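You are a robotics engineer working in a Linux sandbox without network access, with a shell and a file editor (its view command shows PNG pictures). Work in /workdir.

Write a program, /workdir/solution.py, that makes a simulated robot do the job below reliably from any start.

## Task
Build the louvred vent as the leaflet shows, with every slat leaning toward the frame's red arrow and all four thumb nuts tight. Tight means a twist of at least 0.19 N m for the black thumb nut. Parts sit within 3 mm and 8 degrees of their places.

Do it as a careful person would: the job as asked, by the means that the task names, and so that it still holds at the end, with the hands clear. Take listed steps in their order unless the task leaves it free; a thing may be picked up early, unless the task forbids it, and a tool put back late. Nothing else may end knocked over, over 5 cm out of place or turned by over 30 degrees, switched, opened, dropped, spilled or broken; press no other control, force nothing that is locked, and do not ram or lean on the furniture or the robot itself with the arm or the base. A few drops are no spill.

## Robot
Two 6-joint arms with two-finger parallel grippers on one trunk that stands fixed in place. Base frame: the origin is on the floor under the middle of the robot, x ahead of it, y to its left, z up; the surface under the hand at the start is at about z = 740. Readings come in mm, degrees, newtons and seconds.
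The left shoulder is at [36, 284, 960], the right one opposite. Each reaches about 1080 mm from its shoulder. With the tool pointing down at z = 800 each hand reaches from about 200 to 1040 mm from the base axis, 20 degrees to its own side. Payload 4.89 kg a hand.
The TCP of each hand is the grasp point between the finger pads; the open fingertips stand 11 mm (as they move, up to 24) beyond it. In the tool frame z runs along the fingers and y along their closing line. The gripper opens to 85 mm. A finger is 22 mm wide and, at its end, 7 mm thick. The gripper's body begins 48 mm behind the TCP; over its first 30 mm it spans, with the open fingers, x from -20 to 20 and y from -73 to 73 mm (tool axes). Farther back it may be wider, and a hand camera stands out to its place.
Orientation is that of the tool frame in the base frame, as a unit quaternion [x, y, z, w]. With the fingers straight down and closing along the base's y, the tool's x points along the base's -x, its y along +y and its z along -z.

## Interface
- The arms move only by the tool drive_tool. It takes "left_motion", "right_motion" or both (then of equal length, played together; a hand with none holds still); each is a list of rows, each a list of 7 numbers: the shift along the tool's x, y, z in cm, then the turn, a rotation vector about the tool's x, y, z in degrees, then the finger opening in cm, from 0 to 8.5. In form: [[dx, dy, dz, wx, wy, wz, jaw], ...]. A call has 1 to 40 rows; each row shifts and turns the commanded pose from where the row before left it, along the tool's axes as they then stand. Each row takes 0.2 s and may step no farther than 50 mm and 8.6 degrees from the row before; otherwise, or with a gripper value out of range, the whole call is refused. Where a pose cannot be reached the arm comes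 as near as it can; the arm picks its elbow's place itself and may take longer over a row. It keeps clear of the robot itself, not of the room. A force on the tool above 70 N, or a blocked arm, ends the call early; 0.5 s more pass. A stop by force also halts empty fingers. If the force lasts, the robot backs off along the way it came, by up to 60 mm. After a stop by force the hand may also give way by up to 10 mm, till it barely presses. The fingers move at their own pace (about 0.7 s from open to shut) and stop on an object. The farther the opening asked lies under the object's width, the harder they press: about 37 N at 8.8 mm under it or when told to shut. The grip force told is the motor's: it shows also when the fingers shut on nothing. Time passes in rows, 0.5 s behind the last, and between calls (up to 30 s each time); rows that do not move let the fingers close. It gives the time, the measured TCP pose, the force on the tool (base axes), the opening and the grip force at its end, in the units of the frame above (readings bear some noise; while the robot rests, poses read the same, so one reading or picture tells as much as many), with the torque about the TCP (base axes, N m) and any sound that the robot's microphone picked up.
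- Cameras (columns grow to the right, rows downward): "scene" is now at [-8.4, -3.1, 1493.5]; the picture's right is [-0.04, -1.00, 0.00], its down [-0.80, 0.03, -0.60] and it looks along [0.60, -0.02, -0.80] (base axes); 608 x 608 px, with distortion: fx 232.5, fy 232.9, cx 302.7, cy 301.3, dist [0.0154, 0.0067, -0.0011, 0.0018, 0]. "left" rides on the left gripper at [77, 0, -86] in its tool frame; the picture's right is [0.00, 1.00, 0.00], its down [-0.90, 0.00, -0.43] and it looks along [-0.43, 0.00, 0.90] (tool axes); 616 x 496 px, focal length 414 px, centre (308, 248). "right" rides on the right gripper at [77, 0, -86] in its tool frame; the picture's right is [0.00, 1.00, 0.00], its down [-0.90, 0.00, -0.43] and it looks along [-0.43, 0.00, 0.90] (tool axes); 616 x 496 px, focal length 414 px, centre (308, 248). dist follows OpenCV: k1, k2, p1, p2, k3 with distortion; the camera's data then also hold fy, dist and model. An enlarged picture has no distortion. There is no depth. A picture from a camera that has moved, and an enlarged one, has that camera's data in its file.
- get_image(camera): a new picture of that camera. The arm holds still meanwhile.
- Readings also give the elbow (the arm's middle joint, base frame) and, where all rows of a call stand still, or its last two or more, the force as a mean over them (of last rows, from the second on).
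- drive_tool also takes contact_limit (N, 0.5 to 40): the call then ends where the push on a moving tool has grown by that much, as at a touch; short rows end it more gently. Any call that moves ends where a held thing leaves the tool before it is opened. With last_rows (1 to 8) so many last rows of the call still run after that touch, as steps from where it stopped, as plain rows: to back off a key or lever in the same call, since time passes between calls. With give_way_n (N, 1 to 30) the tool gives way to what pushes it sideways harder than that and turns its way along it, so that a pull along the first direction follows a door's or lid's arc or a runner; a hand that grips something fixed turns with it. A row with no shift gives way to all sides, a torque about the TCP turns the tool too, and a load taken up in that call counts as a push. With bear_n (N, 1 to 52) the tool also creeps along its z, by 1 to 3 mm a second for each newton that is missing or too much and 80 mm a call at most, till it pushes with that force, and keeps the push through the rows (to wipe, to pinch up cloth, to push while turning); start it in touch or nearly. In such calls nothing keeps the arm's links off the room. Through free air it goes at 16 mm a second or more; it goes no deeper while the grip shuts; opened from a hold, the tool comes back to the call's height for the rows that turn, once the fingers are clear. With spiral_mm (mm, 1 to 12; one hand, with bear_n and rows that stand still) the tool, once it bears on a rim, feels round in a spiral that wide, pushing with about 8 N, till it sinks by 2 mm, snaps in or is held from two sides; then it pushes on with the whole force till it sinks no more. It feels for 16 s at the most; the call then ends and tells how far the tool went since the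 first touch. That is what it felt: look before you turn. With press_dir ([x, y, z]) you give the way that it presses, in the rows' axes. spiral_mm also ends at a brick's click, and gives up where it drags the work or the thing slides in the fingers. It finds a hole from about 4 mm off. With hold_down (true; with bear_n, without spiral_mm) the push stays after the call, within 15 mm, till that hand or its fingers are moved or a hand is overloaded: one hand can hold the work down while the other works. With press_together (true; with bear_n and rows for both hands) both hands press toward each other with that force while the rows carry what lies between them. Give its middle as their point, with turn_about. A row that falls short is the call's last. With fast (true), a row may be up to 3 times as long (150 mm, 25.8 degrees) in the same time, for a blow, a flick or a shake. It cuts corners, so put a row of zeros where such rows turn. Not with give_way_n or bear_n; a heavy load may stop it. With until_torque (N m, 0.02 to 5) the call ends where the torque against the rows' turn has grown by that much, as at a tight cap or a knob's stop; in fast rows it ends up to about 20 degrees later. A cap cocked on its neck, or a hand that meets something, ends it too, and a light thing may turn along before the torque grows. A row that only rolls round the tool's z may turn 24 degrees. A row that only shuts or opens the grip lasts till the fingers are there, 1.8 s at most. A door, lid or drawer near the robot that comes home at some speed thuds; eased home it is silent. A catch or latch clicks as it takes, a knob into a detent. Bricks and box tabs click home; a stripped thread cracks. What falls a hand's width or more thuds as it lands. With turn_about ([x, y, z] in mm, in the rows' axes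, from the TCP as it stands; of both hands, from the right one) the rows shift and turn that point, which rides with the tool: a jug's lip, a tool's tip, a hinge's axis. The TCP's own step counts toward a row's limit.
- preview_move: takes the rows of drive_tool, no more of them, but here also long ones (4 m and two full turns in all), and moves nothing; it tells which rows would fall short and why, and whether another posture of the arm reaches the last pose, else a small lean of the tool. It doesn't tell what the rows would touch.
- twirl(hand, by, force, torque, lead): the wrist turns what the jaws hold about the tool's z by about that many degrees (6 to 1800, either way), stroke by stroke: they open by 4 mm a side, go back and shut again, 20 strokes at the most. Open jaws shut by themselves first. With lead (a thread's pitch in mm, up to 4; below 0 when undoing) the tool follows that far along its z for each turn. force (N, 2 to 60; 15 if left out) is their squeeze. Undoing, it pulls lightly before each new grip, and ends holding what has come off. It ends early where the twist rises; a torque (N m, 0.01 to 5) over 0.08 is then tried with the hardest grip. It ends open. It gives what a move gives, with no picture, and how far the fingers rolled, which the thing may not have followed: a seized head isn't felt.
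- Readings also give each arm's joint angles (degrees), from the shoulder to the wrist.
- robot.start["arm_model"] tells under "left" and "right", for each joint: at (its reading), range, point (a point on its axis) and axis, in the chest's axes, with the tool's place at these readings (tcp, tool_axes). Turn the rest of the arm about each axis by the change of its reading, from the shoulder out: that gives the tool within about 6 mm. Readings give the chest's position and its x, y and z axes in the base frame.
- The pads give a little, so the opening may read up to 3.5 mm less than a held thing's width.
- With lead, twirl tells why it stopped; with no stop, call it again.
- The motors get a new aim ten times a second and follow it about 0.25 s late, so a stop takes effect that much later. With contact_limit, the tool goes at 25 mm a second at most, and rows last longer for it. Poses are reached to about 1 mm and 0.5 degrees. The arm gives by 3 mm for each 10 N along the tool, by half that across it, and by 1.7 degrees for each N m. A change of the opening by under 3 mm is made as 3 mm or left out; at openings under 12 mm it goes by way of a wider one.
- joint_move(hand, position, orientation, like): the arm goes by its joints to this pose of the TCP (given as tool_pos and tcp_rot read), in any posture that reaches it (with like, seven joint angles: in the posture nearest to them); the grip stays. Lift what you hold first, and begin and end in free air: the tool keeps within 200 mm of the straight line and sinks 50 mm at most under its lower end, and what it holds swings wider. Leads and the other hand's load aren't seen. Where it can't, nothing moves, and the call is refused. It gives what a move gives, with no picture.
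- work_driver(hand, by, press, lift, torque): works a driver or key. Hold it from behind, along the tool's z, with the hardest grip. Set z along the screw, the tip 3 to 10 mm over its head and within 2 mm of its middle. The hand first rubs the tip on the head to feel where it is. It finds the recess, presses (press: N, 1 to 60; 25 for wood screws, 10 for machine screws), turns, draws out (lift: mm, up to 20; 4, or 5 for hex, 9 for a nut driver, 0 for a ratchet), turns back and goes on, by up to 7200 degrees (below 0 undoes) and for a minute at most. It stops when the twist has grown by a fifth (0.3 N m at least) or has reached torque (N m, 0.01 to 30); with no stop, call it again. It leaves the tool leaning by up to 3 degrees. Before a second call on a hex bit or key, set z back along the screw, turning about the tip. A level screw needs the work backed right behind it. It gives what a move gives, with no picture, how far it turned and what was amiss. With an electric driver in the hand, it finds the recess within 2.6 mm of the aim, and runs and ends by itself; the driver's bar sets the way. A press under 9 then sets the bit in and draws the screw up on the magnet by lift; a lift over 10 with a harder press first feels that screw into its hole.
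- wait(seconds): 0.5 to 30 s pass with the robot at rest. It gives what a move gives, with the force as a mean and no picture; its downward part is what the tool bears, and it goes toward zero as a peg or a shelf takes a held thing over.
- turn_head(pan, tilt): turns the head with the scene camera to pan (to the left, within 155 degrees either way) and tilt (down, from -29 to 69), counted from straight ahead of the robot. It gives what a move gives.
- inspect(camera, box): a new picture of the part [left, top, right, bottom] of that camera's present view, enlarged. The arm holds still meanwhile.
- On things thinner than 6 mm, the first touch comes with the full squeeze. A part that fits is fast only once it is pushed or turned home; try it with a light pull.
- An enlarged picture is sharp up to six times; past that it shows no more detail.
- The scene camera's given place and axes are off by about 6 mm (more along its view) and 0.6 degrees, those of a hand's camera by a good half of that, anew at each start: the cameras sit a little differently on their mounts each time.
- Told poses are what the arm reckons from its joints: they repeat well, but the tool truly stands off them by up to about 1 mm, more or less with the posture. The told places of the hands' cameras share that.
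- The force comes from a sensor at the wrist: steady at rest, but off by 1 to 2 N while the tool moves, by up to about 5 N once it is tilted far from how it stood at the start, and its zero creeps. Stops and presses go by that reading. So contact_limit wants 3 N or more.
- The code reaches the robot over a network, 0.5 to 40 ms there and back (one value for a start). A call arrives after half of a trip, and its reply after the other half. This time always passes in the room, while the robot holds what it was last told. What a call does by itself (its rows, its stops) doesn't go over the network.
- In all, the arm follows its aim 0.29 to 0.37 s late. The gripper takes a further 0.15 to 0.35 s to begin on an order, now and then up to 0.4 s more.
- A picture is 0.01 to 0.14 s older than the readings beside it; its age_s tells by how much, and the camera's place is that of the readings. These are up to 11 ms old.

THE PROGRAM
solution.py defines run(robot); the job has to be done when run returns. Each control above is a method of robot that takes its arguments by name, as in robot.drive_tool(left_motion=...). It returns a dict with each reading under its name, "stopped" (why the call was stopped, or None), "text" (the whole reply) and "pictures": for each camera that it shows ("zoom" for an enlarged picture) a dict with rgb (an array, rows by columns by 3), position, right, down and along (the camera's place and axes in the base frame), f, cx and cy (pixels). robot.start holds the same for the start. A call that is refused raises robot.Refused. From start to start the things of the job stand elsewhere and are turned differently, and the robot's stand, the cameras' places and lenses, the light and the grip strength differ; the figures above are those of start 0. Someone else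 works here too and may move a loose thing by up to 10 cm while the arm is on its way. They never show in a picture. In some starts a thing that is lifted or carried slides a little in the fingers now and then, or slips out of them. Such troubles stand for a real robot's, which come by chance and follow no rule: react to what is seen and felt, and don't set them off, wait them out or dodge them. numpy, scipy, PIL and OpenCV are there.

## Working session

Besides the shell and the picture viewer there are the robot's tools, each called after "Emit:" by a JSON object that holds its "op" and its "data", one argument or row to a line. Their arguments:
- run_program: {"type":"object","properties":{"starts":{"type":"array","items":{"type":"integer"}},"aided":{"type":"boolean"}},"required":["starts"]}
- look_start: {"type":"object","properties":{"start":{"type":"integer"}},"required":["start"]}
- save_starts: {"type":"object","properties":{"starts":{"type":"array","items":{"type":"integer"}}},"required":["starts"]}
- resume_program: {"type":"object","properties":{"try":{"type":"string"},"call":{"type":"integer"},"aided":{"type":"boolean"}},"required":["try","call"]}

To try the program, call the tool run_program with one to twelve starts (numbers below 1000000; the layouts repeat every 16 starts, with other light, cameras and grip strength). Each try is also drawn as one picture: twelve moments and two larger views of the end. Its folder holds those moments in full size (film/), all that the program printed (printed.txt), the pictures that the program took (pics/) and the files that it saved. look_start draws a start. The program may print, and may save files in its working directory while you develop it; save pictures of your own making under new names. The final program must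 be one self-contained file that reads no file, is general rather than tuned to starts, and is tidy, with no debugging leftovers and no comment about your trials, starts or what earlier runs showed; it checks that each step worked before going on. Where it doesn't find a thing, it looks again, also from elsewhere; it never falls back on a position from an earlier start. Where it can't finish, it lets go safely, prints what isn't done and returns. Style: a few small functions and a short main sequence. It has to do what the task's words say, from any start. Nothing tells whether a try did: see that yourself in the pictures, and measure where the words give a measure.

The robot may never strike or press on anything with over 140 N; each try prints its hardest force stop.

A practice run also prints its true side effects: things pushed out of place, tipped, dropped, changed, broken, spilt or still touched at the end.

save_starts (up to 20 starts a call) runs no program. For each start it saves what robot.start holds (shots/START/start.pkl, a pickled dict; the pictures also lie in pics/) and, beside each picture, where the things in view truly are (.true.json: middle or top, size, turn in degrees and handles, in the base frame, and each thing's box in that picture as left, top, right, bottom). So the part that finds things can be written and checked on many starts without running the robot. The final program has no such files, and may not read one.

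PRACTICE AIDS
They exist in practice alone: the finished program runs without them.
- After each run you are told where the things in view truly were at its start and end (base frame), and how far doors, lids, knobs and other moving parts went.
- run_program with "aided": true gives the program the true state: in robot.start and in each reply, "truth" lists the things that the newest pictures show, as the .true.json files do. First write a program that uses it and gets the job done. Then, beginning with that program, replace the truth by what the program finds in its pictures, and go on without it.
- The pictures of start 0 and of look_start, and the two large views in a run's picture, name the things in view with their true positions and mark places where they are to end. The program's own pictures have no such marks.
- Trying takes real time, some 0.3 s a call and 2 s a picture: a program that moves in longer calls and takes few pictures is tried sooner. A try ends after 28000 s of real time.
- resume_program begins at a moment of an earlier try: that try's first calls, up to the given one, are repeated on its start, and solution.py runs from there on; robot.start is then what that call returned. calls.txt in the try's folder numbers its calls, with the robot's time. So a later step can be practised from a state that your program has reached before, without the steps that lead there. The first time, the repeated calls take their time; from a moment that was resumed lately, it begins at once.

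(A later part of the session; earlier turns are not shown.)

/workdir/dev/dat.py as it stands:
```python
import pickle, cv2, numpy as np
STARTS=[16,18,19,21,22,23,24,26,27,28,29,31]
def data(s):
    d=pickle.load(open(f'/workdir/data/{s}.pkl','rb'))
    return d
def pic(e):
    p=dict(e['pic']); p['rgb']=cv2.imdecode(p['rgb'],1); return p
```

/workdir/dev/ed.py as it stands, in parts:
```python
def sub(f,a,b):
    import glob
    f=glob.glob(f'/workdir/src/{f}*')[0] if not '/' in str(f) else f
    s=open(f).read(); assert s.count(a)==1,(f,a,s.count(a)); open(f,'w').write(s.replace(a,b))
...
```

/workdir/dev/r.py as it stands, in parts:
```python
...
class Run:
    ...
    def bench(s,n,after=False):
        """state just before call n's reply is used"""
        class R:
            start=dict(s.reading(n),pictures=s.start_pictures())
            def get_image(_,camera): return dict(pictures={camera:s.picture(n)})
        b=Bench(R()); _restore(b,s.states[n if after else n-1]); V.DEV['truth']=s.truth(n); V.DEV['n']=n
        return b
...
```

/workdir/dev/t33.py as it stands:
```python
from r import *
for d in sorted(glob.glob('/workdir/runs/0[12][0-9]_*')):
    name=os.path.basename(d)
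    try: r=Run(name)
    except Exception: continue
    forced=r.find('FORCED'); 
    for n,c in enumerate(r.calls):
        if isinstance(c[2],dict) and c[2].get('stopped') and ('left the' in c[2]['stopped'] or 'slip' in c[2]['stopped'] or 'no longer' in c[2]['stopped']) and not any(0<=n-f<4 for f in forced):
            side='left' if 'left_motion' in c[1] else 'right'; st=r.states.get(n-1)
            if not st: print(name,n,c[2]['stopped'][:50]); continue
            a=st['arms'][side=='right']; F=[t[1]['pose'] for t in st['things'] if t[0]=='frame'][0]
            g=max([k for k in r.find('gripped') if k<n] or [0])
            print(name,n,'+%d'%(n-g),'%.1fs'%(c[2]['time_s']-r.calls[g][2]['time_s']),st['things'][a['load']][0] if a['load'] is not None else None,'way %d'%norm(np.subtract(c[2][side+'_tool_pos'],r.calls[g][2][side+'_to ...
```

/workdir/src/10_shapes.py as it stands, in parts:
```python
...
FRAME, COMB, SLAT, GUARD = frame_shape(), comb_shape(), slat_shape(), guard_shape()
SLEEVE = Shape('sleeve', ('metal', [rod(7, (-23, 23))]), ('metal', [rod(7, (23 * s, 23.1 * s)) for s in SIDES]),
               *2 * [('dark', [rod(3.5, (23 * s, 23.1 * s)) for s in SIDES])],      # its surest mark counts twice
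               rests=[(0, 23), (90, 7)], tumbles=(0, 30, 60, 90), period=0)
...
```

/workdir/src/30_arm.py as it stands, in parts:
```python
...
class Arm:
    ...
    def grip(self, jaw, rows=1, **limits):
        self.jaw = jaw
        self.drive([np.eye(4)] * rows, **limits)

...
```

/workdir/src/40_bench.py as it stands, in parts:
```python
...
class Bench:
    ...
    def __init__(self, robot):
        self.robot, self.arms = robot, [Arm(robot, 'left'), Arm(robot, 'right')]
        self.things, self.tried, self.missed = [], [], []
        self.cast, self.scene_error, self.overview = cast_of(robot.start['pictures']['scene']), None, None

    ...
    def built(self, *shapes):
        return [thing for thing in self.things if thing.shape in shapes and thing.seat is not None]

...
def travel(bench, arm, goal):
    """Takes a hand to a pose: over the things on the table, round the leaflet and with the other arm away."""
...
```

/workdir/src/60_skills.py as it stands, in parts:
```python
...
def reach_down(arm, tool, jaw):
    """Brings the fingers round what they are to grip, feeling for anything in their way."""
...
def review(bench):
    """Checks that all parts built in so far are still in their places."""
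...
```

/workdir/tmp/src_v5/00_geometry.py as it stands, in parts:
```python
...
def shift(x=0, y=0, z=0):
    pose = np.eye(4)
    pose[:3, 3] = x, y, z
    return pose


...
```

```bash
cd /workdir; cat src/60_skills.py
```

```text
# ---------------------------------------------------------------- handling

def reach_down(arm, tool, jaw):
    """Brings the fingers round what they are to grip, feeling for anything in their way."""
    near = tool @ shift(z=-22)
    arm.grip(jaw)
    if not arm.move(near, step=5, contact_limit=8):
        arm.settle(near)
        arm.move(arm.pose @ shift(z=(inv(arm.pose) @ tool)[2, 3]), step=2.5, contact_limit=6)
    log('at grip', (inv(tool) @ arm.pose)[:3, 3], arm.force)  # dev
    if norm((tool - arm.pose)[:3, 3]) > 4:
        arm.move(tool @ shift(z=-75), step=10)
        raise Setback('the fingers met something on their way down')


def last_look(bench, arm, part, views):
    """Checks from just above a part that it still lies there."""
    views, others = [*views, arm.view()], bench.besides(part)
    pose = fit(views, *part, (2, 2, 3, 2, 5 if part.shape is SLAT else 2, 2), others)[0]
    pose, match = fit(views[-1:], part.shape, pose, (.5, .5, .05, .05, .05, .2), others, reaches=(3, 2))
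    log('last look', Thing(part.shape, pose), match)  # dev
    show('last', views[-1], [(part.shape, pose)])  # dev
    if match < .42:
        bench.missed.append(part)
        raise Setback(f'the {part.shape.name} is not where it was')
    part.pose = pose


def pick(bench, arm, part, grip, views):
    arm.jaw = max(50, grip.jaw)
    travel(bench, arm, grip.tool @ shift(z=-75))
    last_look(bench, arm, part, views)
    grip = min(grips(part), default=grip, key=lambda other: apart(other.tool, grip.tool)
               + norm(other.hold[:3, 2] - grip.hold[:3, 2]) + abs(other.jaw - grip.jaw))
    bench.tried.append(grip.tool)
    reach_down(arm, grip.tool, grip.jaw)
    if grip.by_ear:
        arm.grip(0, rows=10, bear_n=3, press_dir=arm.downward)
        arm.hold = inv(arm.pose) @ part.pose
    else:
        arm.hold = shift(*(inv(arm.pose) @ grip.tool)[:3, 3] * (1, 0, 1)) @ grip.hold
        arm.grip(0)
    log('gripped', arm.width, arm.force)  # dev
    if not max(1, grip.width - 4) < arm.width < (14 if grip.by_ear else grip.width + 3):
        let_go(arm)
        raise Setback(f'the fingers have no hold of the {part.shape.name}')
    arm.load = part
    if arm.move(shift(z=14) @ arm.pose, step=3, contact_limit=15):
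        bench.missed.append(part)
        let_go(arm)
        raise Setback(f'what was taken for a {part.shape.name} does not lift')
    bench.tried.pop()
    if grip.by_ear and arm.width < 6:                           # the slat has stood up
        arm.hold = grip.hold
    log('lifted', arm.width, arm.force, arm.torque)  # dev


def check_hold(arm):
    """Measures whether the part has slid or swung in the fingers; gives the picture."""
    part, view, fits = arm.load, arm.view(), []
    tool = view.blockers[0][1]
    pivot = tool @ shift(z=finger_tip(arm.width) - 6)
    for drop, swing, across in *product((0, 4, -4), (0, -6, 6), [0]), (4, 6, 1), (4, -6, 1):
        start = pivot @ shift(z=drop) @ turn(y=swing) @ inv(pivot) @ tool @ arm.hold
        spread = .15 + 4 * across, .5, .03 + abs(drop), 1, .03 + abs(swing), .5
        pose, match = fit([view], part.shape, start, spread, pivot=pivot, reaches=(16, 8, 4, 2, 2))
        fits.append((match - .02 * bool(drop) - .05 * bool(swing) - .03 * across, pose))
    log('hold', offset(pivot, tool @ arm.hold, best(fits)), '%.2f' % fits[0][0], max(fits, key=first)[0], true_offset(pivot, part.shape, best(fits)))  # dev
    show('hold', view, [(part.shape, best(fits))])  # dev
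    if max(map(first, fits)) < .3:
        raise Setback(f'the {part.shape.name} sits awry in the fingers')
    part.pose = best(fits)
    arm.hold = inv(tool) @ part.pose
    return view


def line_up(bench, arm, seat, height):
    """Brings the held part over its seat, checking on both the part and the frame from there."""
    for _ in range(4):
        view = check_hold(arm)
        if arm.load.shape is not GUARD:
            check_frame(bench, [view])
        goal = shift(z=height) @ bench.frame.pose @ seat @ inv(arm.hold)
        if norm((goal - arm.pose)[:2, 3]) < 4:
            return
        arm.move(goal)


def lower(arm, start, end, press):
    """Lowers a held part from a pose, slowest at first and near the end height; tells whether something bears it."""
    stop = arm.move(start, step=4, contact_limit=6)
    if not stop:
        arm.settle(start)
    for height, step in (start[2, 3] - 10, 1.2), (end + 5, 4), (end - 8, 1):
        if not stop and height < arm.pose[2, 3] - 2:
            stop = arm.move(shift(z=height - arm.pose[2, 3]) @ arm.pose, step=step, contact_limit=3.5 + step / 2)
    if stop:
        arm.grip(0, rows=5, bear_n=press, press_dir=arm.downward)
    log('lowered, short by', arm.pose[2, 3] - end, arm.force, arm.torque)  # dev
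    return bool(stop)


def insert(bench, arm, seat):
    """Puts the held part onto its studs or into its slots."""
    shape, use = arm.load.shape, HANDLING[arm.load.shape]
    travel(bench, arm, shift(z=use.entry + 22) @ bench.frame.pose @ seat @ inv(arm.hold))
    for nudge in (0, 0), (0, 0), (1.5, 0), (-1.5, 0), (0, 1.5), (0, -1.5):
        line_up(bench, arm, seat, use.entry + 22)
        over, place = arm.pose, bench.frame.pose @ shift(*nudge) @ seat
        end = tool_for(shape, place, arm.hold)[2, 3]
        lower(arm, shift(z=use.entry + 5) @ place @ inv(arm.hold), end, use.press)
        if 8 < arm.pose[2, 3] - end < use.entry - 5:            # on its stud, but caught on the stud's shoulder
            arm.grip(0, rows=5, bear_n=use.press, spiral_mm=1.5, press_dir=arm.downward)
            log('spiral', arm.pose[2, 3] - end, arm.force)  # dev
        short = arm.pose[2, 3] - end
        if short < -7:
            raise Setback(f'nothing bears the {shape.name} at its place')
        if short < min(8, use.entry - 2):
            return
        arm.move(shift(z=over[2, 3] - arm.pose[2, 3]) @ arm.pose, step=5)
    raise Setback(f'the {shape.name} does not go in')


def let_go(arm, play=10):
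    arm.grip(float(np.clip(arm.width + play, 12, 85)))
    arm.load = None
    arm.move(arm.pose @ shift(z=-30), step=8)


def sits_well(bench, views, part, seat):
    place = bench.frame.pose @ seat
    spread = (2, 2, 3, 3, 5, 2) if part.shape is SLAT else (1, 1, 3, .5, .5, .5)
    part.pose, match = fit(views, part.shape, place, spread, bench.besides(part))
    error = inv(place) @ part.pose
    log('seat', error[:3, 3], turn_of(error), match, Thing(*part))  # dev
    return match > .4 and norm(error[:3, 3] * (1, 1, .6)) < 2.5 and norm(turn_of(error)) < 6.5


def check_seat(bench, arm, part, seat):
    """Counts a part as built in only if it shows in its place."""
    part.pose, part.seat = bench.frame.pose @ seat, seat
    views = close_views(bench, arm, part)
    check_frame(bench, views)
    show('seat', views, [part, bench.frame])  # dev
    if not sits_well(bench, views, part, seat):
        part.seat = None
        raise Setback(f'the {part.shape.name} does not sit in its place')


def fell_into_place(bench, views, part):
    """Counts a loose part as built in if it already sits in a seat that is due."""
    due = [seat for shape, seat in empty_seats(bench) if shape is part.shape]
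    for seat in due[:1] if part.shape is SLAT else due:
        for like in likenesses(part.shape, seat):
            if apart(bench.frame.pose @ like, part.pose) < 10 and sits_well(bench, views, part, like):
                part.seat = like
                return True
    return False


def review(bench):
    """Checks that all parts built in so far are still in their places."""
    arm = bench.nearer_arm(bench.frame.pose[:3, 3])
    views = close_views(bench, arm, bench.frame, turn_of(bench.frame.pose)[2] + 90)
    check_frame(bench, views)
    show('review', views, bench.built(*COUNTS))  # dev
    for part in bench.built(SLAT, SLEEVE):
        if not sits_well(bench, views, part, part.seat):
            check_seat(bench, arm, part, part.seat)


def set_down(bench, arm):
    """Puts the held part on the bare table: so that it is easy to take again or, failing that, as it is held."""
    part, shape = arm.load, arm.load.shape
    for attitudes in None, [DOWN @ arm.hold]:
        goal = best_goal(arm, shape, arm.hold, free_spots(bench, shape, attitudes), bench.obstacles())[1]
        if goal is not None:
            break
    else:
        raise Setback(f'there is no room to set the {shape.name} down')
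    tool = tool_for(shape, goal, arm.hold)
    log('set down', Thing(shape, goal), tool[:3, 2])  # dev
    travel(bench, arm, shift(z=40) @ tool)
    lower(arm, shift(z=15) @ tool, tool[2, 3], 2)
    arm.move(shift(z=1 + 6 * abs(tool[2, 1])) @ arm.pose, step=3)       # room for the lower finger to open
    let_go(arm, 18 if shape is SLAT else 10)
    part.pose, part.inspected = goal, False


def release_here(bench, arm):
    """Lowers the held part onto whatever is under it."""
    if lower(arm, arm.pose, arm.pose[2, 3] + TABLE - lowest(arm, arm.pose), 2):
        let_go(arm)


def choose(bench, shape, goals):
    """The loose part to take next, the arm to look at it with and the yaw to look from.

    One that lies on the frame comes first, since it is in the way.
    """
    parts = [part for part in bench.loose(shape) if (shape.period or part.inspected)
             and (abs(inv(bench.frame.pose) @ part.pose)[:2, 3] < (150, 110)).all()] or bench.loose(shape)
    if way := plan(bench, parts, goals, bench.arms):
        part, arm, grip = way
        return part, arm, arm.side_yaw(grip.tool)
    part = min(parts, key=lambda part: part.inspected)
    return part, bench.nearer_arm(part.pose[:3, 3]), None


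def build_in(bench, shape, seat):
    """Takes a loose part to its seat or, if no hand can, to a better spot on the table."""
    if not bench.loose(shape):
        scan(bench, shape)
    seats = [(0, pose) for pose in likenesses(shape, bench.frame.pose @ seat)]
    goals = seats + free_spots(bench, shape)
    part, arm, yaw = choose(bench, shape, goals)
    views = inspect_part(bench, arm, part, yaw)
    if fell_into_place(bench, views, part):
        return
    if not (way := plan(bench, [part], goals, sorted(bench.arms, key=lambda other: other is not arm))):
        raise Setback(f'no hand can get at a {shape.name}')
    _, arm, grip = way
    pick(bench, arm, part, grip, views)
    if (goal := best_goal(arm, shape, arm.hold, seats, bench.obstacles())[1]) is None or arm.width > HANDLING[shape].width + 3:
        set_down(bench, arm)
        raise Setback(f'a {shape.name} had to be set down on its way')
    seat = inv(bench.frame.pose) @ goal
    insert(bench, arm, seat)
    let_go(arm, HANDLING[shape].play)
    check_seat(bench, arm, part, seat)


def upright_grip(bench, shape, pose, ignored):
    """The arm and the tool pose to take hold of a part from straight above, or None."""
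    points, use = bench.obstacles(ignored), HANDLING[shape]
    tools = [pinch(apply(like, use.point), level(like)[:3, 0], use.width, use.depth) for like in likenesses(shape, pose)]
    cost, way = min([(trouble(arm, tool, use.width + 11, points) + norm((tool - arm.pose)[:3, 3]) / 300
                      + abs(arm.posture(tool)[1]) / 200, (arm, tool)) for arm, tool in product(bench.arms, tools)],
                    key=first)
    return way if cost < np.inf else None


def draw_nearer(bench, nut):
    """Slides the vent by the guard's handle, no farther than it takes to bring a nut within reach."""
    guard, points = bench.built(GUARD)[0], bench.obstacles(bench.frame, *bench.built(*COUNTS))
    way = upright_grip(bench, *guard, guard)
    for length, heading in product(range(10, 150, 5), np.radians([180, 160, 200, 140, 220])):
        enough, pull = (shift(far * np.cos(heading), far * np.sin(heading)) for far in (length - 7, length))
        room = gap([TRAY], apply(inv(pull @ bench.frame.pose), points))
        if way and room > 4 and upright_grip(bench, NUT, enough @ nut.pose, nut):
            arm, tool = way
            log('pull', pull[:2, 3], room)  # dev
            travel(bench, arm, shift(z=60) @ tool)
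            reach_down(arm, tool, 32)
            arm.grip(0)
            start = arm.pose
            arm.move(pull @ start, step=2, contact_limit=25)
            log('pulled', arm.force, arm.torque)  # dev
            bench.move_frame(shift(*(arm.pose - start)[:2, 3]) @ bench.frame.pose)
            let_go(arm)
            check_frame(bench, close_views(bench, arm, guard))
            return
    raise Setback('a nut is out of reach and the vent cannot be drawn nearer')


def resists(arm, twist):
    """Turns the nut between the fingers on; tells whether it took the twist almost without turning."""
    reply = arm.read(arm.robot.twirl(hand=arm.side, by=1800, force=15, torque=twist, lead=1))
    log('twirl', arm.pose[:3, 3], reply['fingers rolled'], reply['stopped'], arm.width)  # dev
    return 'rose to the torque' in (reply['stopped'] or '') and reply['fingers rolled'] < 15


def tighten(bench, nut):
    """Runs a nut down its stud till the wrist feels the full twist."""
    if not upright_grip(bench, *nut, nut):
        draw_nearer(bench, nut)
    if not (way := upright_grip(bench, *nut, nut)):
        raise Setback('a nut is out of reach')
    arm, tool = way
    views = close_views(bench, arm, nut, lean_and_yaw(tool)[1])
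    pose, match = fit(views, *nut, (3, 3, 3, .05, .05, .05), bench.besides(nut), reaches=(12, 6, 3, 2))
    log('nut', Thing(NUT, pose), match)  # dev
    if match < .35:
        nut.seat = None
        raise Setback('a nut is not where it was')
    tool = shift(*(pose - nut.pose)[:2, 3]) @ tool
    arm.jaw = 50
    travel(bench, arm, shift(z=40) @ tool)
    reach_down(arm, tool, 36)
    tight = any(resists(arm, twist) for twist in [TWIST] * 5 + [.8 * TWIST] * 2)
    let_go(arm, 4)
    check_seat(bench, arm, nut, shift(*nut.seat[:2, 3], 60))
    if not tight:
        raise Setback('a nut does not get tight')
    nut.tight = True


# ---------------------------------------------------------------- the job

TWIST = .3
STEPS = ([(COMB, shift(0, 58 * side, 12) @ turn(z=90)) for side in SIDES]
         + [(SLAT, shift(x + 6.15, 0, 28)) for x in SLOTS]
         + [(SLEEVE, shift(x, y, 27)) for x, y in STUDS]
         + [(GUARD, shift(z=50) @ turn(z=90))]
         + [(NUT, shift(x, y, 66)) for x, y in STUDS])


def empty_seats(bench):
    return [(shape, seat) for shape, seat in STEPS
            if not any(norm((part.seat - seat)[:2, 3]) < 5 for part in bench.built(shape))]


def recover(bench):
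    """Empties the hands and finds out anew where everything is."""
    for arm in bench.arms:
        if part := arm.lost:
            spot, arm.lost = (arm.pose @ arm.hold)[:2, 3], None
            bench.things.remove(part)
            let_go(arm)
            look_for(bench, part.shape, [spot])
    if bench.scene_error is None:
        prepare(bench)
    survey(bench)
    for arm in bench.arms:
        if arm.load:
            set_down(bench, arm)
            survey(bench)


def build(bench):
    recover(bench)
    while empty_seats(bench):
        shape, seat = empty_seats(bench)[0]
        log('=====', shape.name, seat[:3, 3])  # dev
        if shape in (SLEEVE, GUARD) and not bench.built(shape):
            review(bench)
        if not bench.loose(shape) or shape in (SLAT, SLEEVE, NUT) and not bench.built(shape):
            survey(bench)
        build_in(bench, shape, seat)
    for nut in bench.built(NUT):
        if not nut.tight:
            tighten(bench, nut)


def undone(bench):
    return ([f'{shape.name} to put in place' for shape, _ in empty_seats(bench)]
            + ['nut to tighten'] * (COUNTS[NUT] - sum(nut.tight for nut in bench.built(NUT))))


def leave(bench):
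    """Puts down whatever the hands still hold and takes them clear of the work."""
    for arm in bench.arms:
        for action in set_down, release_here, park:
            if arm.load or action is park:
                with suppress(Setback, bench.robot.Refused):
                    action(bench, arm)


def run(robot):
    bench, stalls = Bench(robot), []
    while undone(bench) and stalls.count(len(undone(bench))) < 8:
        try:
            build(bench)
        except (Setback, robot.Refused) as setback:
            print('Looking again:', setback)
            stalls.append(len(undone(bench)))
    leave(bench)
    for what, count in Counter(undone(bench)).items():
        print(f'Not done: {count} x {what}.')
    if not undone(bench):
        print('The vent is built and its nuts are tight.')
```

```bash
cd /workdir; cat dev/hooks.py dev/x2.py dev/r.py dev/ed.py dev/lg.sh
```

```text
# ---------------------------------------------------------------- dev hooks
import os, pickle, time, traceback
np.set_printoptions(precision=2, suppress=True, linewidth=200)
DEV = dict(n=0, t=0, truth=[], pics=0, calls=[], dir='.', quiet=False, states={}, bench=None)
def _truth_pose(t):
    n = t['name'].split()[-1]
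    P = shift(*t['centre']) @ turn(z=t['yaw']) @ turn(y=t['tilt'])
    if n in ('frame', 'guard'): P[2, 3] = t['foot_top_z'][0]
    return P @ turn(z=90) if n in ('comb', 'guard') else P
def _fmt(a):
    if isinstance(a, Thing):
        P = a.pose; r = inv(level(P)) @ P
        s = '%s %s yaw %.1f tilt %.1f pitch %.1f' % (a.shape.name, P[:3, 3].round(1), turn_of(level(P))[2], np.degrees(np.arctan2(r[0, 2], r[2, 2])), np.degrees(np.arcsin(np.clip(r[2, 1], -1, 1))))
        if hasattr(a, 'match'): s += ' m%.2f' % a.match
        c = [(norm(_truth_pose(t)[:3, 3] - P[:3, 3]), i) for i, t in enumerate(DEV['truth']) if t['name'].endswith(a.shape.name)]
        if c and min(c)[0] < 30:
            t = DEV['truth'][min(c)[1]]; s += ' (true %s y%d t%d)' % ((_truth_pose(t) - P)[:3, 3].round(1), t['yaw'], t['tilt'])
        return s
    if isinstance(a, str): return a.split('hand): ')[-1]
    if isinstance(a, (float, np.floating)): return '%.2f' % a
    if isinstance(a, (list, tuple)): return '[' + ' '.join(map(_fmt, a)) + ']'
    return str(a)
def offset(pivot, a, b):
    d = inv(pivot) @ b @ inv(a) @ pivot
    return ' '.join('%.1f' % x for x in [*d[:3, 3], *turn_of(d)])
def true_offset(pivot, shape, pose):
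    c = [t for t in DEV['truth'] if t['name'].endswith(shape.name) and norm(t['centre'] - pose[:3, 3]) < 30]
    if not c: return ''
    t = min(c, key=lambda t: norm(t['centre'] - pose[:3, 3])); centre = apply(pose, (0, 0, 11 * (shape is GUARD)))
    return 'TRUE %s tilt %d height %d' % (((t['centre'] - centre) @ pivot[:3, :3]).round(1), t['tilt'], t['foot_top_z'][1] - t['foot_top_z'][0])
def log(*a):
    line = '#%d %ds c%d ' % (DEV['n'], DEV['t'], time.process_time()) + ' '.join(map(_fmt, a))
    if DEV['dir'] == '.':
        with open('log.txt', 'a') as f: f.write(line + '\n')
    elif not DEV['quiet']: _print(line)
_print = print
def print(*a):
    log('PRINT', *a)
    if DEV['dir'] == '.': _print('#%d' % DEV['n'], *a)
def show(tag, views, items):
    if DEV['quiet']: return
    ims = []
    for view in views if isinstance(views, list) else [views]:
        im = view.rgb.clip(0, 255).astype('u1')
        for shape, pose in items:
            for tint, pts, out in outline(view, shape, pose):
                px = view.pixels(apply(inv(view.camera) @ pose, pts)).round().astype(int); im[px[:, 1], px[:, 0]] = 255, 0, 255
        ims.append(im)
    cv2.imwrite('%s/v%04d_%s.jpg' % (DEV['dir'], DEV['n'], tag), np.hstack(ims)[..., ::-1], [cv2.IMWRITE_JPEG_QUALITY, 92, cv2.IMWRITE_JPEG_SAMPLING_FACTOR, cv2.IMWRITE_JPEG_SAMPLING_FACTOR_444])
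def _strip(reply):
    reply = dict(reply)
    reply['pictures'] = {k: {a: b for a, b in p.items() if a != 'rgb'} for k, p in reply.get('pictures', {}).items()}
    return reply
_init = Bench.__init__
def _init2(self, robot):
    _init(self, robot); DEV['bench'] = self
Bench.__init__ = _init2
def _state():
    b = DEV['bench']
    if b is None: return None
    return dict(things=[(t.shape.name, {k: v for k, v in vars(t).items() if k != 'shape'}) for t in b.things], error=b.scene_error,
                arms=[dict(mount=a.mount, jaw=a.jaw, hold=a.hold, load=b.things.index(a.load) if a.load in b.things else None, pose=a.pose, width=a.width) for a in b.arms])
def _restore(b, st):
    kinds = {s.name: s for s in COUNTS}; b.things = []
    for name, d in st['things']:
        t = Thing(kinds[name], d['pose']); vars(t).update(d); b.things.append(t)
    b.scene_error = st['error']
    for a, d in zip(b.arms, st['arms']):
        a.mount, a.jaw, a.hold, a.load = d['mount'], d['jaw'], d['hold'], None if d['load'] is None else b.things[d['load']]
class Recorder:
    def __init__(s, robot):
        s.robot, s.start, s.Refused = robot, robot.start, robot.Refused
        DEV['calls'].append(('start', {}, _strip(robot.start))); DEV['truth'] = robot.start.get('truth', [])
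    def __getattr__(s, name):
        def call(**k):
            DEV['states'][DEV['n']] = _state()
            DEV['n'] += 1
            try: reply = getattr(s.robot, name)(**k)
            except s.Refused as e:
                DEV['calls'].append((name, k, str(e))); log('REFUSED', name, str(e)[:200]); raise
            DEV['calls'].append((name, k, _strip(reply))); DEV['t'] = reply.get('time_s', DEV['t'])
            if name == 'get_image': DEV['truth'] = reply.get('truth', [])
            return reply
        return call
_run = run
def run(robot):
    try: _run(Recorder(robot))
    except Exception: log(traceback.format_exc()); _print(traceback.format_exc())
    finally: log('end'); DEV['states'][DEV['n']] = _state(); pickle.dump(DEV['calls'], open('calls.pkl', 'wb')); pickle.dump(DEV['states'], open('states.pkl', 'wb'))


# ---- dev: forced drops on the way. 200s: some of all parts; 300s: combs only; 400s: slats only; 500s: sleeves, guard, nuts
import os, re
START = int((re.findall(r'start(\d+)', os.getcwd()) or [0])[-1])
ODDS = {2: {COMB: .3, SLAT: .2, SLEEVE: .3, GUARD: .3, NUT: .3}, 3: {COMB: 1}, 4: {SLAT: .7}, 5: {SLEEVE: .6, GUARD: 1, NUT: .6}}.get(START // 100, {})
if START // 100 == 3: del STEPS[2:]
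if START // 100 == 4: del STEPS[10:]
_rng = np.random.default_rng(START + 1000); _dropped = []; _due = []
_pick = pick
def pick(bench, arm, part, grip, views):
    _pick(bench, arm, part, grip, views)
    step = len(empty_seats(bench)); _due.clear()
    if _dropped.count(step) < (3 if START // 100 == 3 else 1):
        _dropped.append(step)
        if _rng.random() < ODDS.get(part.shape, 0): _due.append(part)
_drive = Arm.drive
def _drive2(arm, steps, **limits):
    if arm.load in _due and len(steps) > 7 and not limits:
        _due.clear(); row = int(len(steps) * _rng.uniform(.25, 1.0))
        _drive(arm, steps[:row])
        log('FORCED DROP', arm.load.shape.name, row, len(steps), (inv(DEV['bench'].frame.pose) @ arm.pose @ arm.hold)[:3, 3])
        arm.grip(float(arm.width + 14)); arm.grip(0)
        return 'forced drop'
    return _drive(arm, steps, **limits)
Arm.drive = _drive2
if ODDS:
    tighten = lambda bench, nut: setattr(nut, 'tight', True)
    undone = lambda bench: [shape.name for shape, _ in empty_seats(bench)]
from v import *
import v as V, json
exec(compile(open('/workdir/dev/hooks.py').read(),'hooks','exec'),V.__dict__)
from v import *
from v import _restore,_fmt,_truth_pose,_print
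print=_print
V.DEV['dir']='/workdir/tmp'
class Run:
    def __init__(s,name):
        s.dir=glob.glob(f'/workdir/runs/{name}')[0]; s.calls=pickle.load(open(s.dir+'/calls.pkl','rb'))
        s.states=pickle.load(open(s.dir+'/states.pkl','rb')) if os.path.exists(s.dir+'/states.pkl') else {}
        files=sorted(glob.glob(s.dir+'/pics/*.png'),key=lambda f:int(os.path.basename(f).split('_')[0])); files=[f for f in files if not os.path.basename(f).startswith('000_')]
        idx=[i for i,c in enumerate(s.calls) if i and isinstance(c[2],dict) and c[2]['pictures']]
        s.files=dict(zip(idx,files[-len(idx):])) if len(idx)<=len(files) else dict(zip(idx,files))
        s.log=open(s.dir+'/log.txt').read().split('\n')
    def picture(s,n):
        p=dict(list(s.calls[n][2]['pictures'].values())[0]); p['rgb']=cv2.imread(s.files[n])[...,::-1].copy(); return p
    def start_pictures(s):
        return {k:dict(p,rgb=cv2.imread(f'{s.dir}/pics/000_{k}.png')[...,::-1].copy()) for k,p in s.calls[0][2]['pictures'].items()}
    def top(s,n):
        c=cast_of(s.start_pictures()['scene']); return top_view([view_of(p,c,camera_pose(p)) for p in s.tiles(n)[0]])
    def reading(s,n):
        while not(isinstance(s.calls[n][2],dict) and 'left_tool_pos' in s.calls[n][2]): n-=1
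        return s.calls[n][2]
    def truth(s,n): return s.calls[n][2].get('truth',[])
    def tiles(s,n):
        while s.calls[n][0]!='inspect' or s.calls[n][1]['camera']!='scene': n-=1
        a=n
        while s.calls[a-1][0]=='inspect': a-=1
        return [s.picture(i) for i in range(a,n+1)],a-1
    def bench(s,n,after=False):
        """state just before call n's reply is used"""
        class R:
            start=dict(s.reading(n),pictures=s.start_pictures())
            def get_image(_,camera): return dict(pictures={camera:s.picture(n)})
        b=Bench(R()); _restore(b,s.states[n if after else n-1]); V.DEV['truth']=s.truth(n); V.DEV['n']=n
        return b
    def view(s,n):
        b=s.bench(n); arm=b.arms[s.calls[n][1]['camera']=='right']; return b,arm,arm.view()
    def find(s,tag): return [int(l.split()[0][1:]) for l in s.log if l.startswith('#') and ' '.join(l.split()[3:]).startswith(tag)]
def matches(view,items,others,scale=2,reach=2):
    """overlay: green = on an edge, red = not"""
    im=cv2.resize(view.rgb.clip(0,255).astype('u1'),None,fx=scale,fy=scale,interpolation=cv2.INTER_CUBIC); stats=[]
    for shape,pose in items:
        for tint,pts,out in outline(view,shape,pose,[o for o in others if shape is items[0][0] or o[0] is not shape]):
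            px=view.pixels(apply(inv(view.camera)@pose,pts)); off,sure=edges(view,tint,px,out,reach); m=sure*np.exp(-.5*off**2/1.2**2)
            stats.append('%s/%s %d %.2f'%(shape.name,tint,len(m),m.mean()))
            for (u,v),k in zip((px+.5)*scale-.5,m): cv2.circle(im,(int(round(u)),int(round(v))),1,(int(255*(1-k)),int(255*k),0),-1)
    return Image.fromarray(im),stats
def overview(r,n,b):
    v=r.top(n); v.camera=b.scene_error@v.camera; b.overview=v; return v
def sub(f,a,b):
    import glob
    f=glob.glob(f'/workdir/src/{f}*')[0] if not '/' in str(f) else f
    s=open(f).read(); assert s.count(a)==1,(f,a,s.count(a)); open(f,'w').write(s.replace(a,b))
def func(f,name,text):
    """replace a top-level function"""
    import glob,re
    f=glob.glob(f'/workdir/src/{f}*')[0]; s=open(f).read()
    m=re.search(r'^def '+name+r'\(.*?(?=\n\n\n|\n*\Z)',s,re.S|re.M); assert m,name
    open(f,'w').write(s[:m.start()]+text.strip('\n')+s[m.end():] if text.strip() else s[:m.start()-3]+s[m.end():])
#!/bin/bash
# lg.sh run a b [regex-to-drop]
awk -v a=$2 -v b=$3 '{n=substr($1,2)+0; if ($1 !~ /^#/ || (n>=a && n<=b)) print}' /workdir/runs/$1/log.txt | grep -Ev " (${4:-found}) " | cut -d' ' -f1,4- | cut -c1-${W:-170}
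```

```bash
cd /workdir/dev; export OMP_NUM_THREADS=1; python t33.py 2>&1 | tail -40; cd ../runs; for r in 022* 023* 028*; do echo $r $(grep -h 'FORCED DROP' $r/log.txt | awk '{print $6}' | uniq -c | tr -s ' \n' ' ') '|' $(grep PRINT $r/log.txt | grep -v 'Not done' | tail -1 | cut -d' ' -f5- | cut -c1-80); done
```

```text
016_start10 106 +3 3.5s slat way 82 frame [ 81. 143. 142.] 18
016_start2 52 +3 4.3s comb way 121 frame [-161. -174.  120.] 10
016_start2 234 +3 8.3s slat way 456 frame [43.  1. 96.] 28
018_start1 111 +2 6.9s sleeve way 435 frame [ 58. -89. 145.] 30
018_start1 436 +2 5.3s nut way 164 frame [ 284. -104.  118.] 32
021_start54 110 +2 3.0s slat way 79 frame [ -46. -137.  142.] 17
021_start54 493 +2 4.5s nut way 164 frame [-24. 303. 118.] 27
021_start60 53 +2 4.5s comb way 132 frame [   6. -156.  121.] 16
021_start60 210 +1 1.6s slat way 13 frame [-176. -196.   76.] 5
021_start60 419 +2 3.1s sleeve way 85 frame [ 22. 210. 143.] 27
021_start61 559 +2 4.6s nut way 190 frame [270. -30. 117.] 28
021_start63 252 +1 1.5s slat way 13 frame [-185.  141.   45.] 5
022_start203 86 +2 6.6s comb way 105 frame [-41. -59. 120.] 21
022_start207 606 +4 4.9s sleeve way 67 frame [-156.  -16.  107.] 28
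022_start209 151 +2 5.5s comb way 124 frame [-175.  -90.  124.] 27
022_start211 53 +1 1.9s comb way 14 frame [-54. 262.  45.] 5
022_start211 84 +2 7.6s comb way 430 frame [-40. -59. 114.] 23
023_start401 910 +163 614.9s None way 45 frame [ 2. 56. 59.] 1
023_start404 294 +23 45.4s None way 366 frame [225.  37.  31.] 10
023_start503 198 +1 1.8s slat way 14 frame [-113. -179.   45.] 5
028_start300 421 +2 3.7s comb way 83 frame [-31.  22. 119.] 21
022_start200 1 comb 2 slat 2 sleeve 2 nut | Looking again: no loose nut is in sight
022_start201 1 comb | Looking again: no hand can get at a comb
022_start203 1 comb | Looking again: no hand can get at a comb
022_start205 1 comb 4 slat 2 sleeve 1 nut | The vent is built and its nuts are tight.
022_start207 1 comb 1 slat 1 sleeve | Looking again: the left hand was stopped on its way: stopped in row 3 (left hand
022_start209 1 comb | Looking again: the comb does not go in
022_start211 | Looking again: no hand can get at a comb
022_start212 1 comb | Looking again: no hand can get at a comb
023_start300 | Looking again: the frame is not in sight
023_start301 4 comb | The vent is built and its nuts are tight.
023_start307 5 comb | Looking again: no hand can get at a comb
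023_start400 3 slat | Looking again: the fingers met something on their way down
023_start401 3 slat | Looking again: the slat is not where it was
023_start404 3 slat | Looking again: a slat had to be set down on its way
023_start500 | Looking again: the slat is not where it was
023_start501 | Looking again: no loose slat is in sight
023_start503 | Looking again: no loose slat is in sight
023_start505 | Looking again: the slat is not where it was
028_start300 6 comb | Looking again: a comb had to be set down on its way
028_start400 5 slat | Looking again: the fingers met something on their way down
028_start404 2 slat | Looking again: the fingers met something on their way down
028_start500 3 sleeve 1 guard | Looking again: no hand can get at a sleeve
028_start503 2 sleeve | Looking again: the left hand does not reach [ 436. -167. 806.]
028_start505 2 sleeve 1 guard | Looking again: the fingers met something on their way down
```

```bash
cd /workdir/dev; cat v.py t24.py t29.py t25.py; ls ../runs/028_start404 | head -20
```

```text
import sys,glob,time,os
sys.path.insert(0,'/workdir'); sys.path.insert(0,'/workdir/dev')
for f in sorted(glob.glob('/workdir/src/*.py')): exec(compile(open(f).read(),f,'exec'))
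from dat import *
from mont import mont
from PIL import Image
np.set_printoptions(precision=2, suppress=True, linewidth=170)
KIND={'frame':FRAME,'comb':COMB,'slat':SLAT,'guard':GUARD,'sleeve':SLEEVE,'nut':NUT}
def tpose(t):
    n=t['name'].split()[-1]
    P=shift(*t['centre'])@turn(z=t['yaw'])@turn(y=t['tilt'])
    if n in('frame','guard'): P[2,3]=t['foot_top_z'][0]
    if n in('comb','guard'): P=P@turn(z=90)
    return KIND[n],P
def campose(p):
    C=np.eye(4); C[:3,:3]=np.array([p['right'],p['down'],p['along']]).T; C[:3,3]=p['position']
    u,_,vt=np.linalg.svd(C[:3,:3]); C[:3,:3]=u@vt; return C
def hview(e,mount=MOUNT):
    p=pic(e); tool=campose(p)@inv(MOUNT); tool[:3,3]=e['pose'][:3,3]; w=e['width']
    v=View(p['rgb'],tool@mount,p['f'],(p['cx']-.5,p['cy']-.5),[(pads_shape(w),tool),(hand_shape(w),tool)]); v.tool=tool; v.width=w
    return v
def draw(view,items,scale=2,crop=None,others=()):
    im=cv2.resize(view.rgb.clip(0,255).astype('u1'),None,fx=scale,fy=scale,interpolation=cv2.INTER_CUBIC); allp=[]
    for shape,pose in items:
        for tint,pts,out in outline(view,shape,pose,others):
            px=view.pixels(apply(inv(view.camera)@pose,pts)); allp.append(px)
            for u,v in (px+.5)*scale-.5: cv2.circle(im,(int(round(u)),int(round(v))),0 if scale<3 else 1,(255,0,255),-1)
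    if crop is not None and allp:
        a=np.vstack(allp); c=(a.min(0)+a.max(0))/2*scale
        im=cv2.getRectSubPix(im,(crop,crop) if np.isscalar(crop) else crop,(int(c[0])+.5,int(c[1])+.5))
    return Image.fromarray(im)

def nudged(pose,step):
    m=turn(*step[3:])@pose; m[:3,3]=pose[:3,3]+step[:3]; return m
def desc(shape,P):
    r=inv(level(P))@P
    return '%-7s %s yaw %6.1f tilt %6.1f pitch %5.1f'%(shape.name,P[:3,3].round(1),turn_of(level(P))[2],np.degrees(np.arctan2(r[0,2],r[2,2])),np.degrees(np.arcsin(r[2,1])))
from r import *
for a in sys.argv[1:]:
    s,n=a.split(':'); n=int(n); r=Run(s); b=r.bench(n,True); overview(r,n,b)
    shape,seat=empty_seats(b)[0]; print('==',a,shape.name)
    for p in b.loose(shape): log(p)
    t=time.process_time()
    seats=[(0,p) for p in likenesses(shape,b.frame.pose@seat)]; fs=free_spots(b,shape); t1=time.process_time()
    for arm in b.arms:
        if arm.load:
            c,g=best_goal(arm,shape,arm.hold,fs,b.obstacles()); log('held',arm.hold[:3,3],c,g is not None and Thing(shape,g))
    for p in b.loose(shape):
        t2=time.process_time(); w=plan(b,[p],seats+fs,b.arms); print('   %.1fs'%(time.process_time()-t2))
        if w:
            c,g=best_goal(w[1],shape,w[2].hold,seats+fs,b.obstacles(p)); log('   goal',c,Thing(shape,g),tool_for(shape,g,w[2].hold)[:3,2])
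    print('free spots %.1fs'%(t1-t))
# replay look_for
from r import *
V.DEV['quiet']=False
for a in sys.argv[1:]:
    s,*ns=a.split(':'); r=Run(s)
    L={int(l.split()[0][1:]):l for l in r.log if ' look for ' in l}
    for n in [int(n) for n in ns] or list(L):
        shape={k.name:k for k in COUNTS}[L[n].split()[5]]
        m=n-1
        while r.calls[m][0]!='get_image': m-=1
        v0=r.view(m)[2]; b,arm,v1=r.view(n)
        d=(v0.camera@turn(z=-90)@turn(y=4))[:3,2]; spot=v0.camera[:3,3]+290*d
        V.look_at=lambda *a,**k:[v0,v1]; t=time.process_time(); print(s[-3:],'was',L[n].split()[-1],end=' '); look_for(b,shape,[spot[:2]])
# replay all inspections; prints only those that differ or are weak
from r import *
import re
V.show=lambda *a:None; V.DEV['quiet']=True
for a in sys.argv[1:]:
    s,*ns=a.split(':'); r=Run(s); L={int(l.split()[0][1:]):l for l in r.log if ' inspect ' in l and 'REFUSED' not in l}; ms=[]
    for n in [int(n) for n in ns] or L:
        b,arm,v=r.view(n); shape={k.name:k for k in COUNTS}[L[n].split()[4]]; m=n-1
        while r.calls[m][0]!='get_image': m-=1
        class O: camera=b.scene_error@camera_pose(r.tiles(n)[0][0])
        b.overview=O
        part=min(b.loose(shape),key=lambda t:norm(v.pixels(apply(inv(v.camera),t.pose[:3,3]))-v.centre))
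        views=[r.view(m)[2],v]; V.close_views=lambda *a:views; V.refit_around=lambda *a:None; V.DEV['truth']=r.truth(n); out=[]
        V.log=lambda *a:out.append(a)
        try: inspect_part(b,arm,part,0); ok=True
        except Setback as e: ok=False
        _,th,match=out[0]; old=np.array(re.search(r'\[(.*?)\]',L[n])[1].split(),float); was=float(L[n].split()[-1]); ms.append(match)
        if ns or not ok or norm(old-th.pose[:3,3])>1.5 or abs(was-match)>.08: print(s[-3:],n,'' if ok else 'FAIL',V._fmt(th),'%.2f'%match,'| was',old,was)
    print('==',s,len(ms),np.percentile(ms,[0,20,50]))
calls.pkl
calls.txt
film
film.png
log.txt
pics
printed.txt
solution.py
states.pkl
v0017_calibration.jpg
v0024_calibration.jpg
v0041_survey.jpg
v0045_inspect.jpg
v0047_last.jpg
v0054_hold.jpg
v0065_seat.jpg
v0069_inspect.jpg
v0071_last.jpg
v0078_hold.jpg
v0089_seat.jpg
```

```bash
cd /workdir; cp -r src tmp/src_v6; cd dev; cat > /tmp/e1.py <<'EOF'
from ed import *
sub('60','''    arm.jaw = max(50, grip.jaw)
    travel(bench, arm, grip.tool @ shift(z=-75))
''','''    arm.jaw = max(50, grip.jaw)
    bench.tried.append(grip.tool)
    travel(bench, arm, grip.tool @ shift(z=-75))
''')
sub('60','''    bench.tried.append(grip.tool)
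    reach_down(arm, grip.tool, grip.jaw)''','''    reach_down(arm, grip.tool, grip.jaw)''')
sub('60','''        if shape in (SLEEVE, GUARD) and not bench.built(shape):
            review(bench)
''','''        if shape in (SLEEVE, GUARD) and shape not in bench.reviewed:
            review(bench)
            bench.reviewed.append(shape)
''')
sub('40','self.things, self.tried, self.missed = [], [], []','self.things, self.tried, self.missed, self.reviewed = [], [], [], []')
sub('60','if max(map(first, fits)) < .3:','if max(map(first, fits)) < (.5 if part.shape is SLEEVE else .33):')
EOF
python /tmp/e1.py 2>&1 || PYTHONPATH=. python /tmp/e1.py; W=200 ./lg.sh 028_start300 400 520
```

```text
Traceback (most recent call last):
  File "/tmp/e1.py", line 1, in <module>
    from ed import *
ModuleNotFoundError: No module named 'ed'
#408 overview frame 0.43
#408 survey leaflet:1 frame:1 guard:1 pin plate:1 rack:1 comb:1 slat:8 nut:4 sleeve:4
#408 ===== comb [ 0. 58. 12.]
#408 plan 59.16 [comb [673.4 -82.9 756.4] yaw -49.4 tilt 88.7 pitch -1.6 (true [-0.4 -0.1  0.6] y41 t87) right [-41.98   0.    18.94] [ 0.01 -0.02 -1.  ] [20 31 0.22 False]]
#412 inspect comb [673.3 -83.1 757. ] yaw -49.5 tilt 87.7 pitch -1.9 (true [-0.3  0.1 -0. ] y41 t87) 0.77
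#412 plan 59.34 [comb [673.3 -83.1 757. ] yaw -49.5 tilt 87.7 pitch -1.9 (true [-0.3  0.1 -0. ] y41 t87) right [-41.98   0.    18.72] [ 0.03 -0.03 -1.  ] [20 31 0.40 False]]
#414 last look comb [673.4 -83.1 757. ] yaw -49.5 tilt 86.9 pitch -1.9 (true [-0.4  0.1  0. ] y41 t87) 0.79
#418 at grip [ 0.43 -0.65  0.55] [-0.5  1.   1. ]
#419 gripped 19.7 [0.1 1.1 0.9]
#420 lifted 19.7 [-0.5  0.6 -2. ] [-0.03 -0.12 -0.02]
#420 set down comb [610.  240.  754.9] yaw 0.0 tilt 48.0 pitch 0.0 [ 0.67  0.03 -0.74]
#421 PRINT Looking again: the comb has slipped out
#427 look for comb [671.8 -82.8 757.5] yaw 130.1 tilt 89.0 pitch 1.1 (true [ 0.2 -0.2 -0.5] y40 t87) 0.69
#436 overview frame 0.43
#436 survey leaflet:1 frame:1 guard:1 pin plate:1 rack:1 comb:1 slat:8 nut:4 sleeve:4
#436 ===== comb [ 0. 58. 12.]
#436 plan 59.09 [comb [670.8 -81.6 757.5] yaw 129.5 tilt 89.0 pitch 1.1 (true [ 1.2 -1.4 -0.5] y40 t87) right [-41.99  -0.    19.31] [-0.01  0.01 -1.  ] [20 31 0.18 False]]
#440 inspect comb [672.4 -83.5 756.7] yaw -49.8 tilt 88.7 pitch -1.7 (true [-0.4  0.5  0.3] y40 t87) 0.73
#440 plan 59.15 [comb [672.4 -83.5 756.7] yaw -49.8 tilt 88.7 pitch -1.7 (true [-0.4  0.5  0.3] y40 t87) right [-41.98   0.    18.93] [ 0.01 -0.02 -1.  ] [20 31 0.23 False]]
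#442 last look comb [672.4 -83.3 756.9] yaw -49.9 tilt 86.8 pitch -1.9 (true [-0.4  0.3  0.1] y40 t87) 0.73
#445 at grip [ 0.57 -0.38  0.33] [0.1 0.4 0.1]
#446 gripped 19.7 [-0.6  0.6  0.3]
#447 lifted 19.7 [ 0.5  1.  -2.3] [-0.08  0.01 -0.01]
#447 set down comb [610.  240.  754.9] yaw 0.0 tilt 48.0 pitch 0.0 [ 0.67  0.03 -0.74]
#451 stopped [597.2 282.8 769.3] [ 0.8  2.9 -0.2] 19.7 the force on the tool change
#452 lowered, short by -3.67 [ 0.8  2.7 -0.5] [-0.47  0.04 -0.17]
#455 PRINT Looking again: a comb had to be set down on its way
#464 overview frame 0.44
#464 survey leaflet:1 frame:1 guard:1 pin plate:1 rack:1 comb:1 slat:8 nut:4 sleeve:4
#464 ===== comb [ 0. 58. 12.]
#464 plan 61.55 [comb [625.2 240.9 751. ] yaw 0.4 tilt 90.0 pitch -0.0 m0.91 (true [-0.2  0.1  0. ] y91 t90) left [-42.    -0.    20.14] [ 0.  0. -1.] [20 31 0.00 False]]
#468 inspect comb [624.8 241.1 750.3] yaw 0.5 tilt 89.9 pitch -0.1 (true [ 0.2 -0.1  0.7] y91 t90) 0.77
#468 plan 61.56 [comb [624.8 241.1 750.3] yaw 0.5 tilt 89.9 pitch -0.1 m0.91 (true [ 0.2 -0.1  0.7] y91 t90) left [-42.     0.    20.18] [ 0.  0. -1.] [20 31 0.01 False]]
#470 last look comb [624.8 241.  750.3] yaw 0.5 tilt 89.8 pitch 0.0 (true [ 0.2 -0.   0.7] y91 t90) 0.84
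#473 at grip [ 0.21 -0.07  0.47] [-0.1  0.2  0. ]
#474 gripped 19.7 [-0.8 -0.3  0.6]
#475 lifted 19.7 [-0.1 -0.2 -2.7] [-0.04  0.   -0.01]
#475 set down comb [570.  200.  754.9] yaw 0.0 tilt 48.0 pitch 0.0 [ 0.67 -0.   -0.74]
#480 stopped [555.9 157.4 768.7] [ 1.1 -1.1 -0.7] 19.7 the force on the tool changed
#481 lowered, short by -4.23 [ 1.1 -0.5  1.6] [ 0.11 -0.02  0.16]
#484 PRINT Looking again: a comb had to be set down on its way
#493 overview frame 0.44
#493 survey leaflet:1 frame:1 guard:1 pin plate:1 rack:1 comb:1 slat:8 nut:4 sleeve:4
#493 ===== comb [ 0. 58. 12.]
#493 plan 61.62 [comb [583.3 199.2 751. ] yaw -0.5 tilt 90.0 pitch -0.0 m0.92 (true [-0.3  0.8  0. ] y90 t90) left [-42.    -0.    20.14] [ 0. -0. -1.] [20 31 0.00 False]]
#497 inspect comb [583.1 199.8 750.6] yaw -0.5 tilt 89.8 pitch -0.1 (true [-0.1  0.2  0.4] y90 t90) 0.78
#497 plan 61.65 [comb [583.1 199.8 750.6] yaw -0.5 tilt 89.8 pitch -0.1 m0.92 (true [-0.1  0.2  0.4] y90 t90) left [-42.     0.    20.22] [ 0. -0. -1.] [20 31 0.03 False]]
#499 last look comb [583.2 199.6 750.5] yaw -0.5 tilt 88.9 pitch -0.1 (true [-0.2  0.4  0.5] y90 t90) 0.80
#502 at grip [-0.1  -0.29  0.35] [-0.2 -0.6  0.1]
#503 gripped 19.7 [-0.4 -0.7  0.7]
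#504 lifted 19.7 [-0.1 -0.4 -2.4] [-0.02 -0.01  0.01]
#504 set down comb [ 770.  -160.   754.9] yaw -90.0 tilt 48.0 pitch 0.0 [ 0.   -0.67 -0.74]
#509 stopped [ 727.4 -147.3  769.5] [-1.  -0.9  0.2] 20.1 the force on the tool changed
#510 lowered, short by -2.44 [-1.  -1.2 -0.4] [ 0.22 -0.05  0.16]
#513 PRINT Looking again: a comb had to be set down on its way
#514 PRINT Not done: 1 x comb.
#514 end
```

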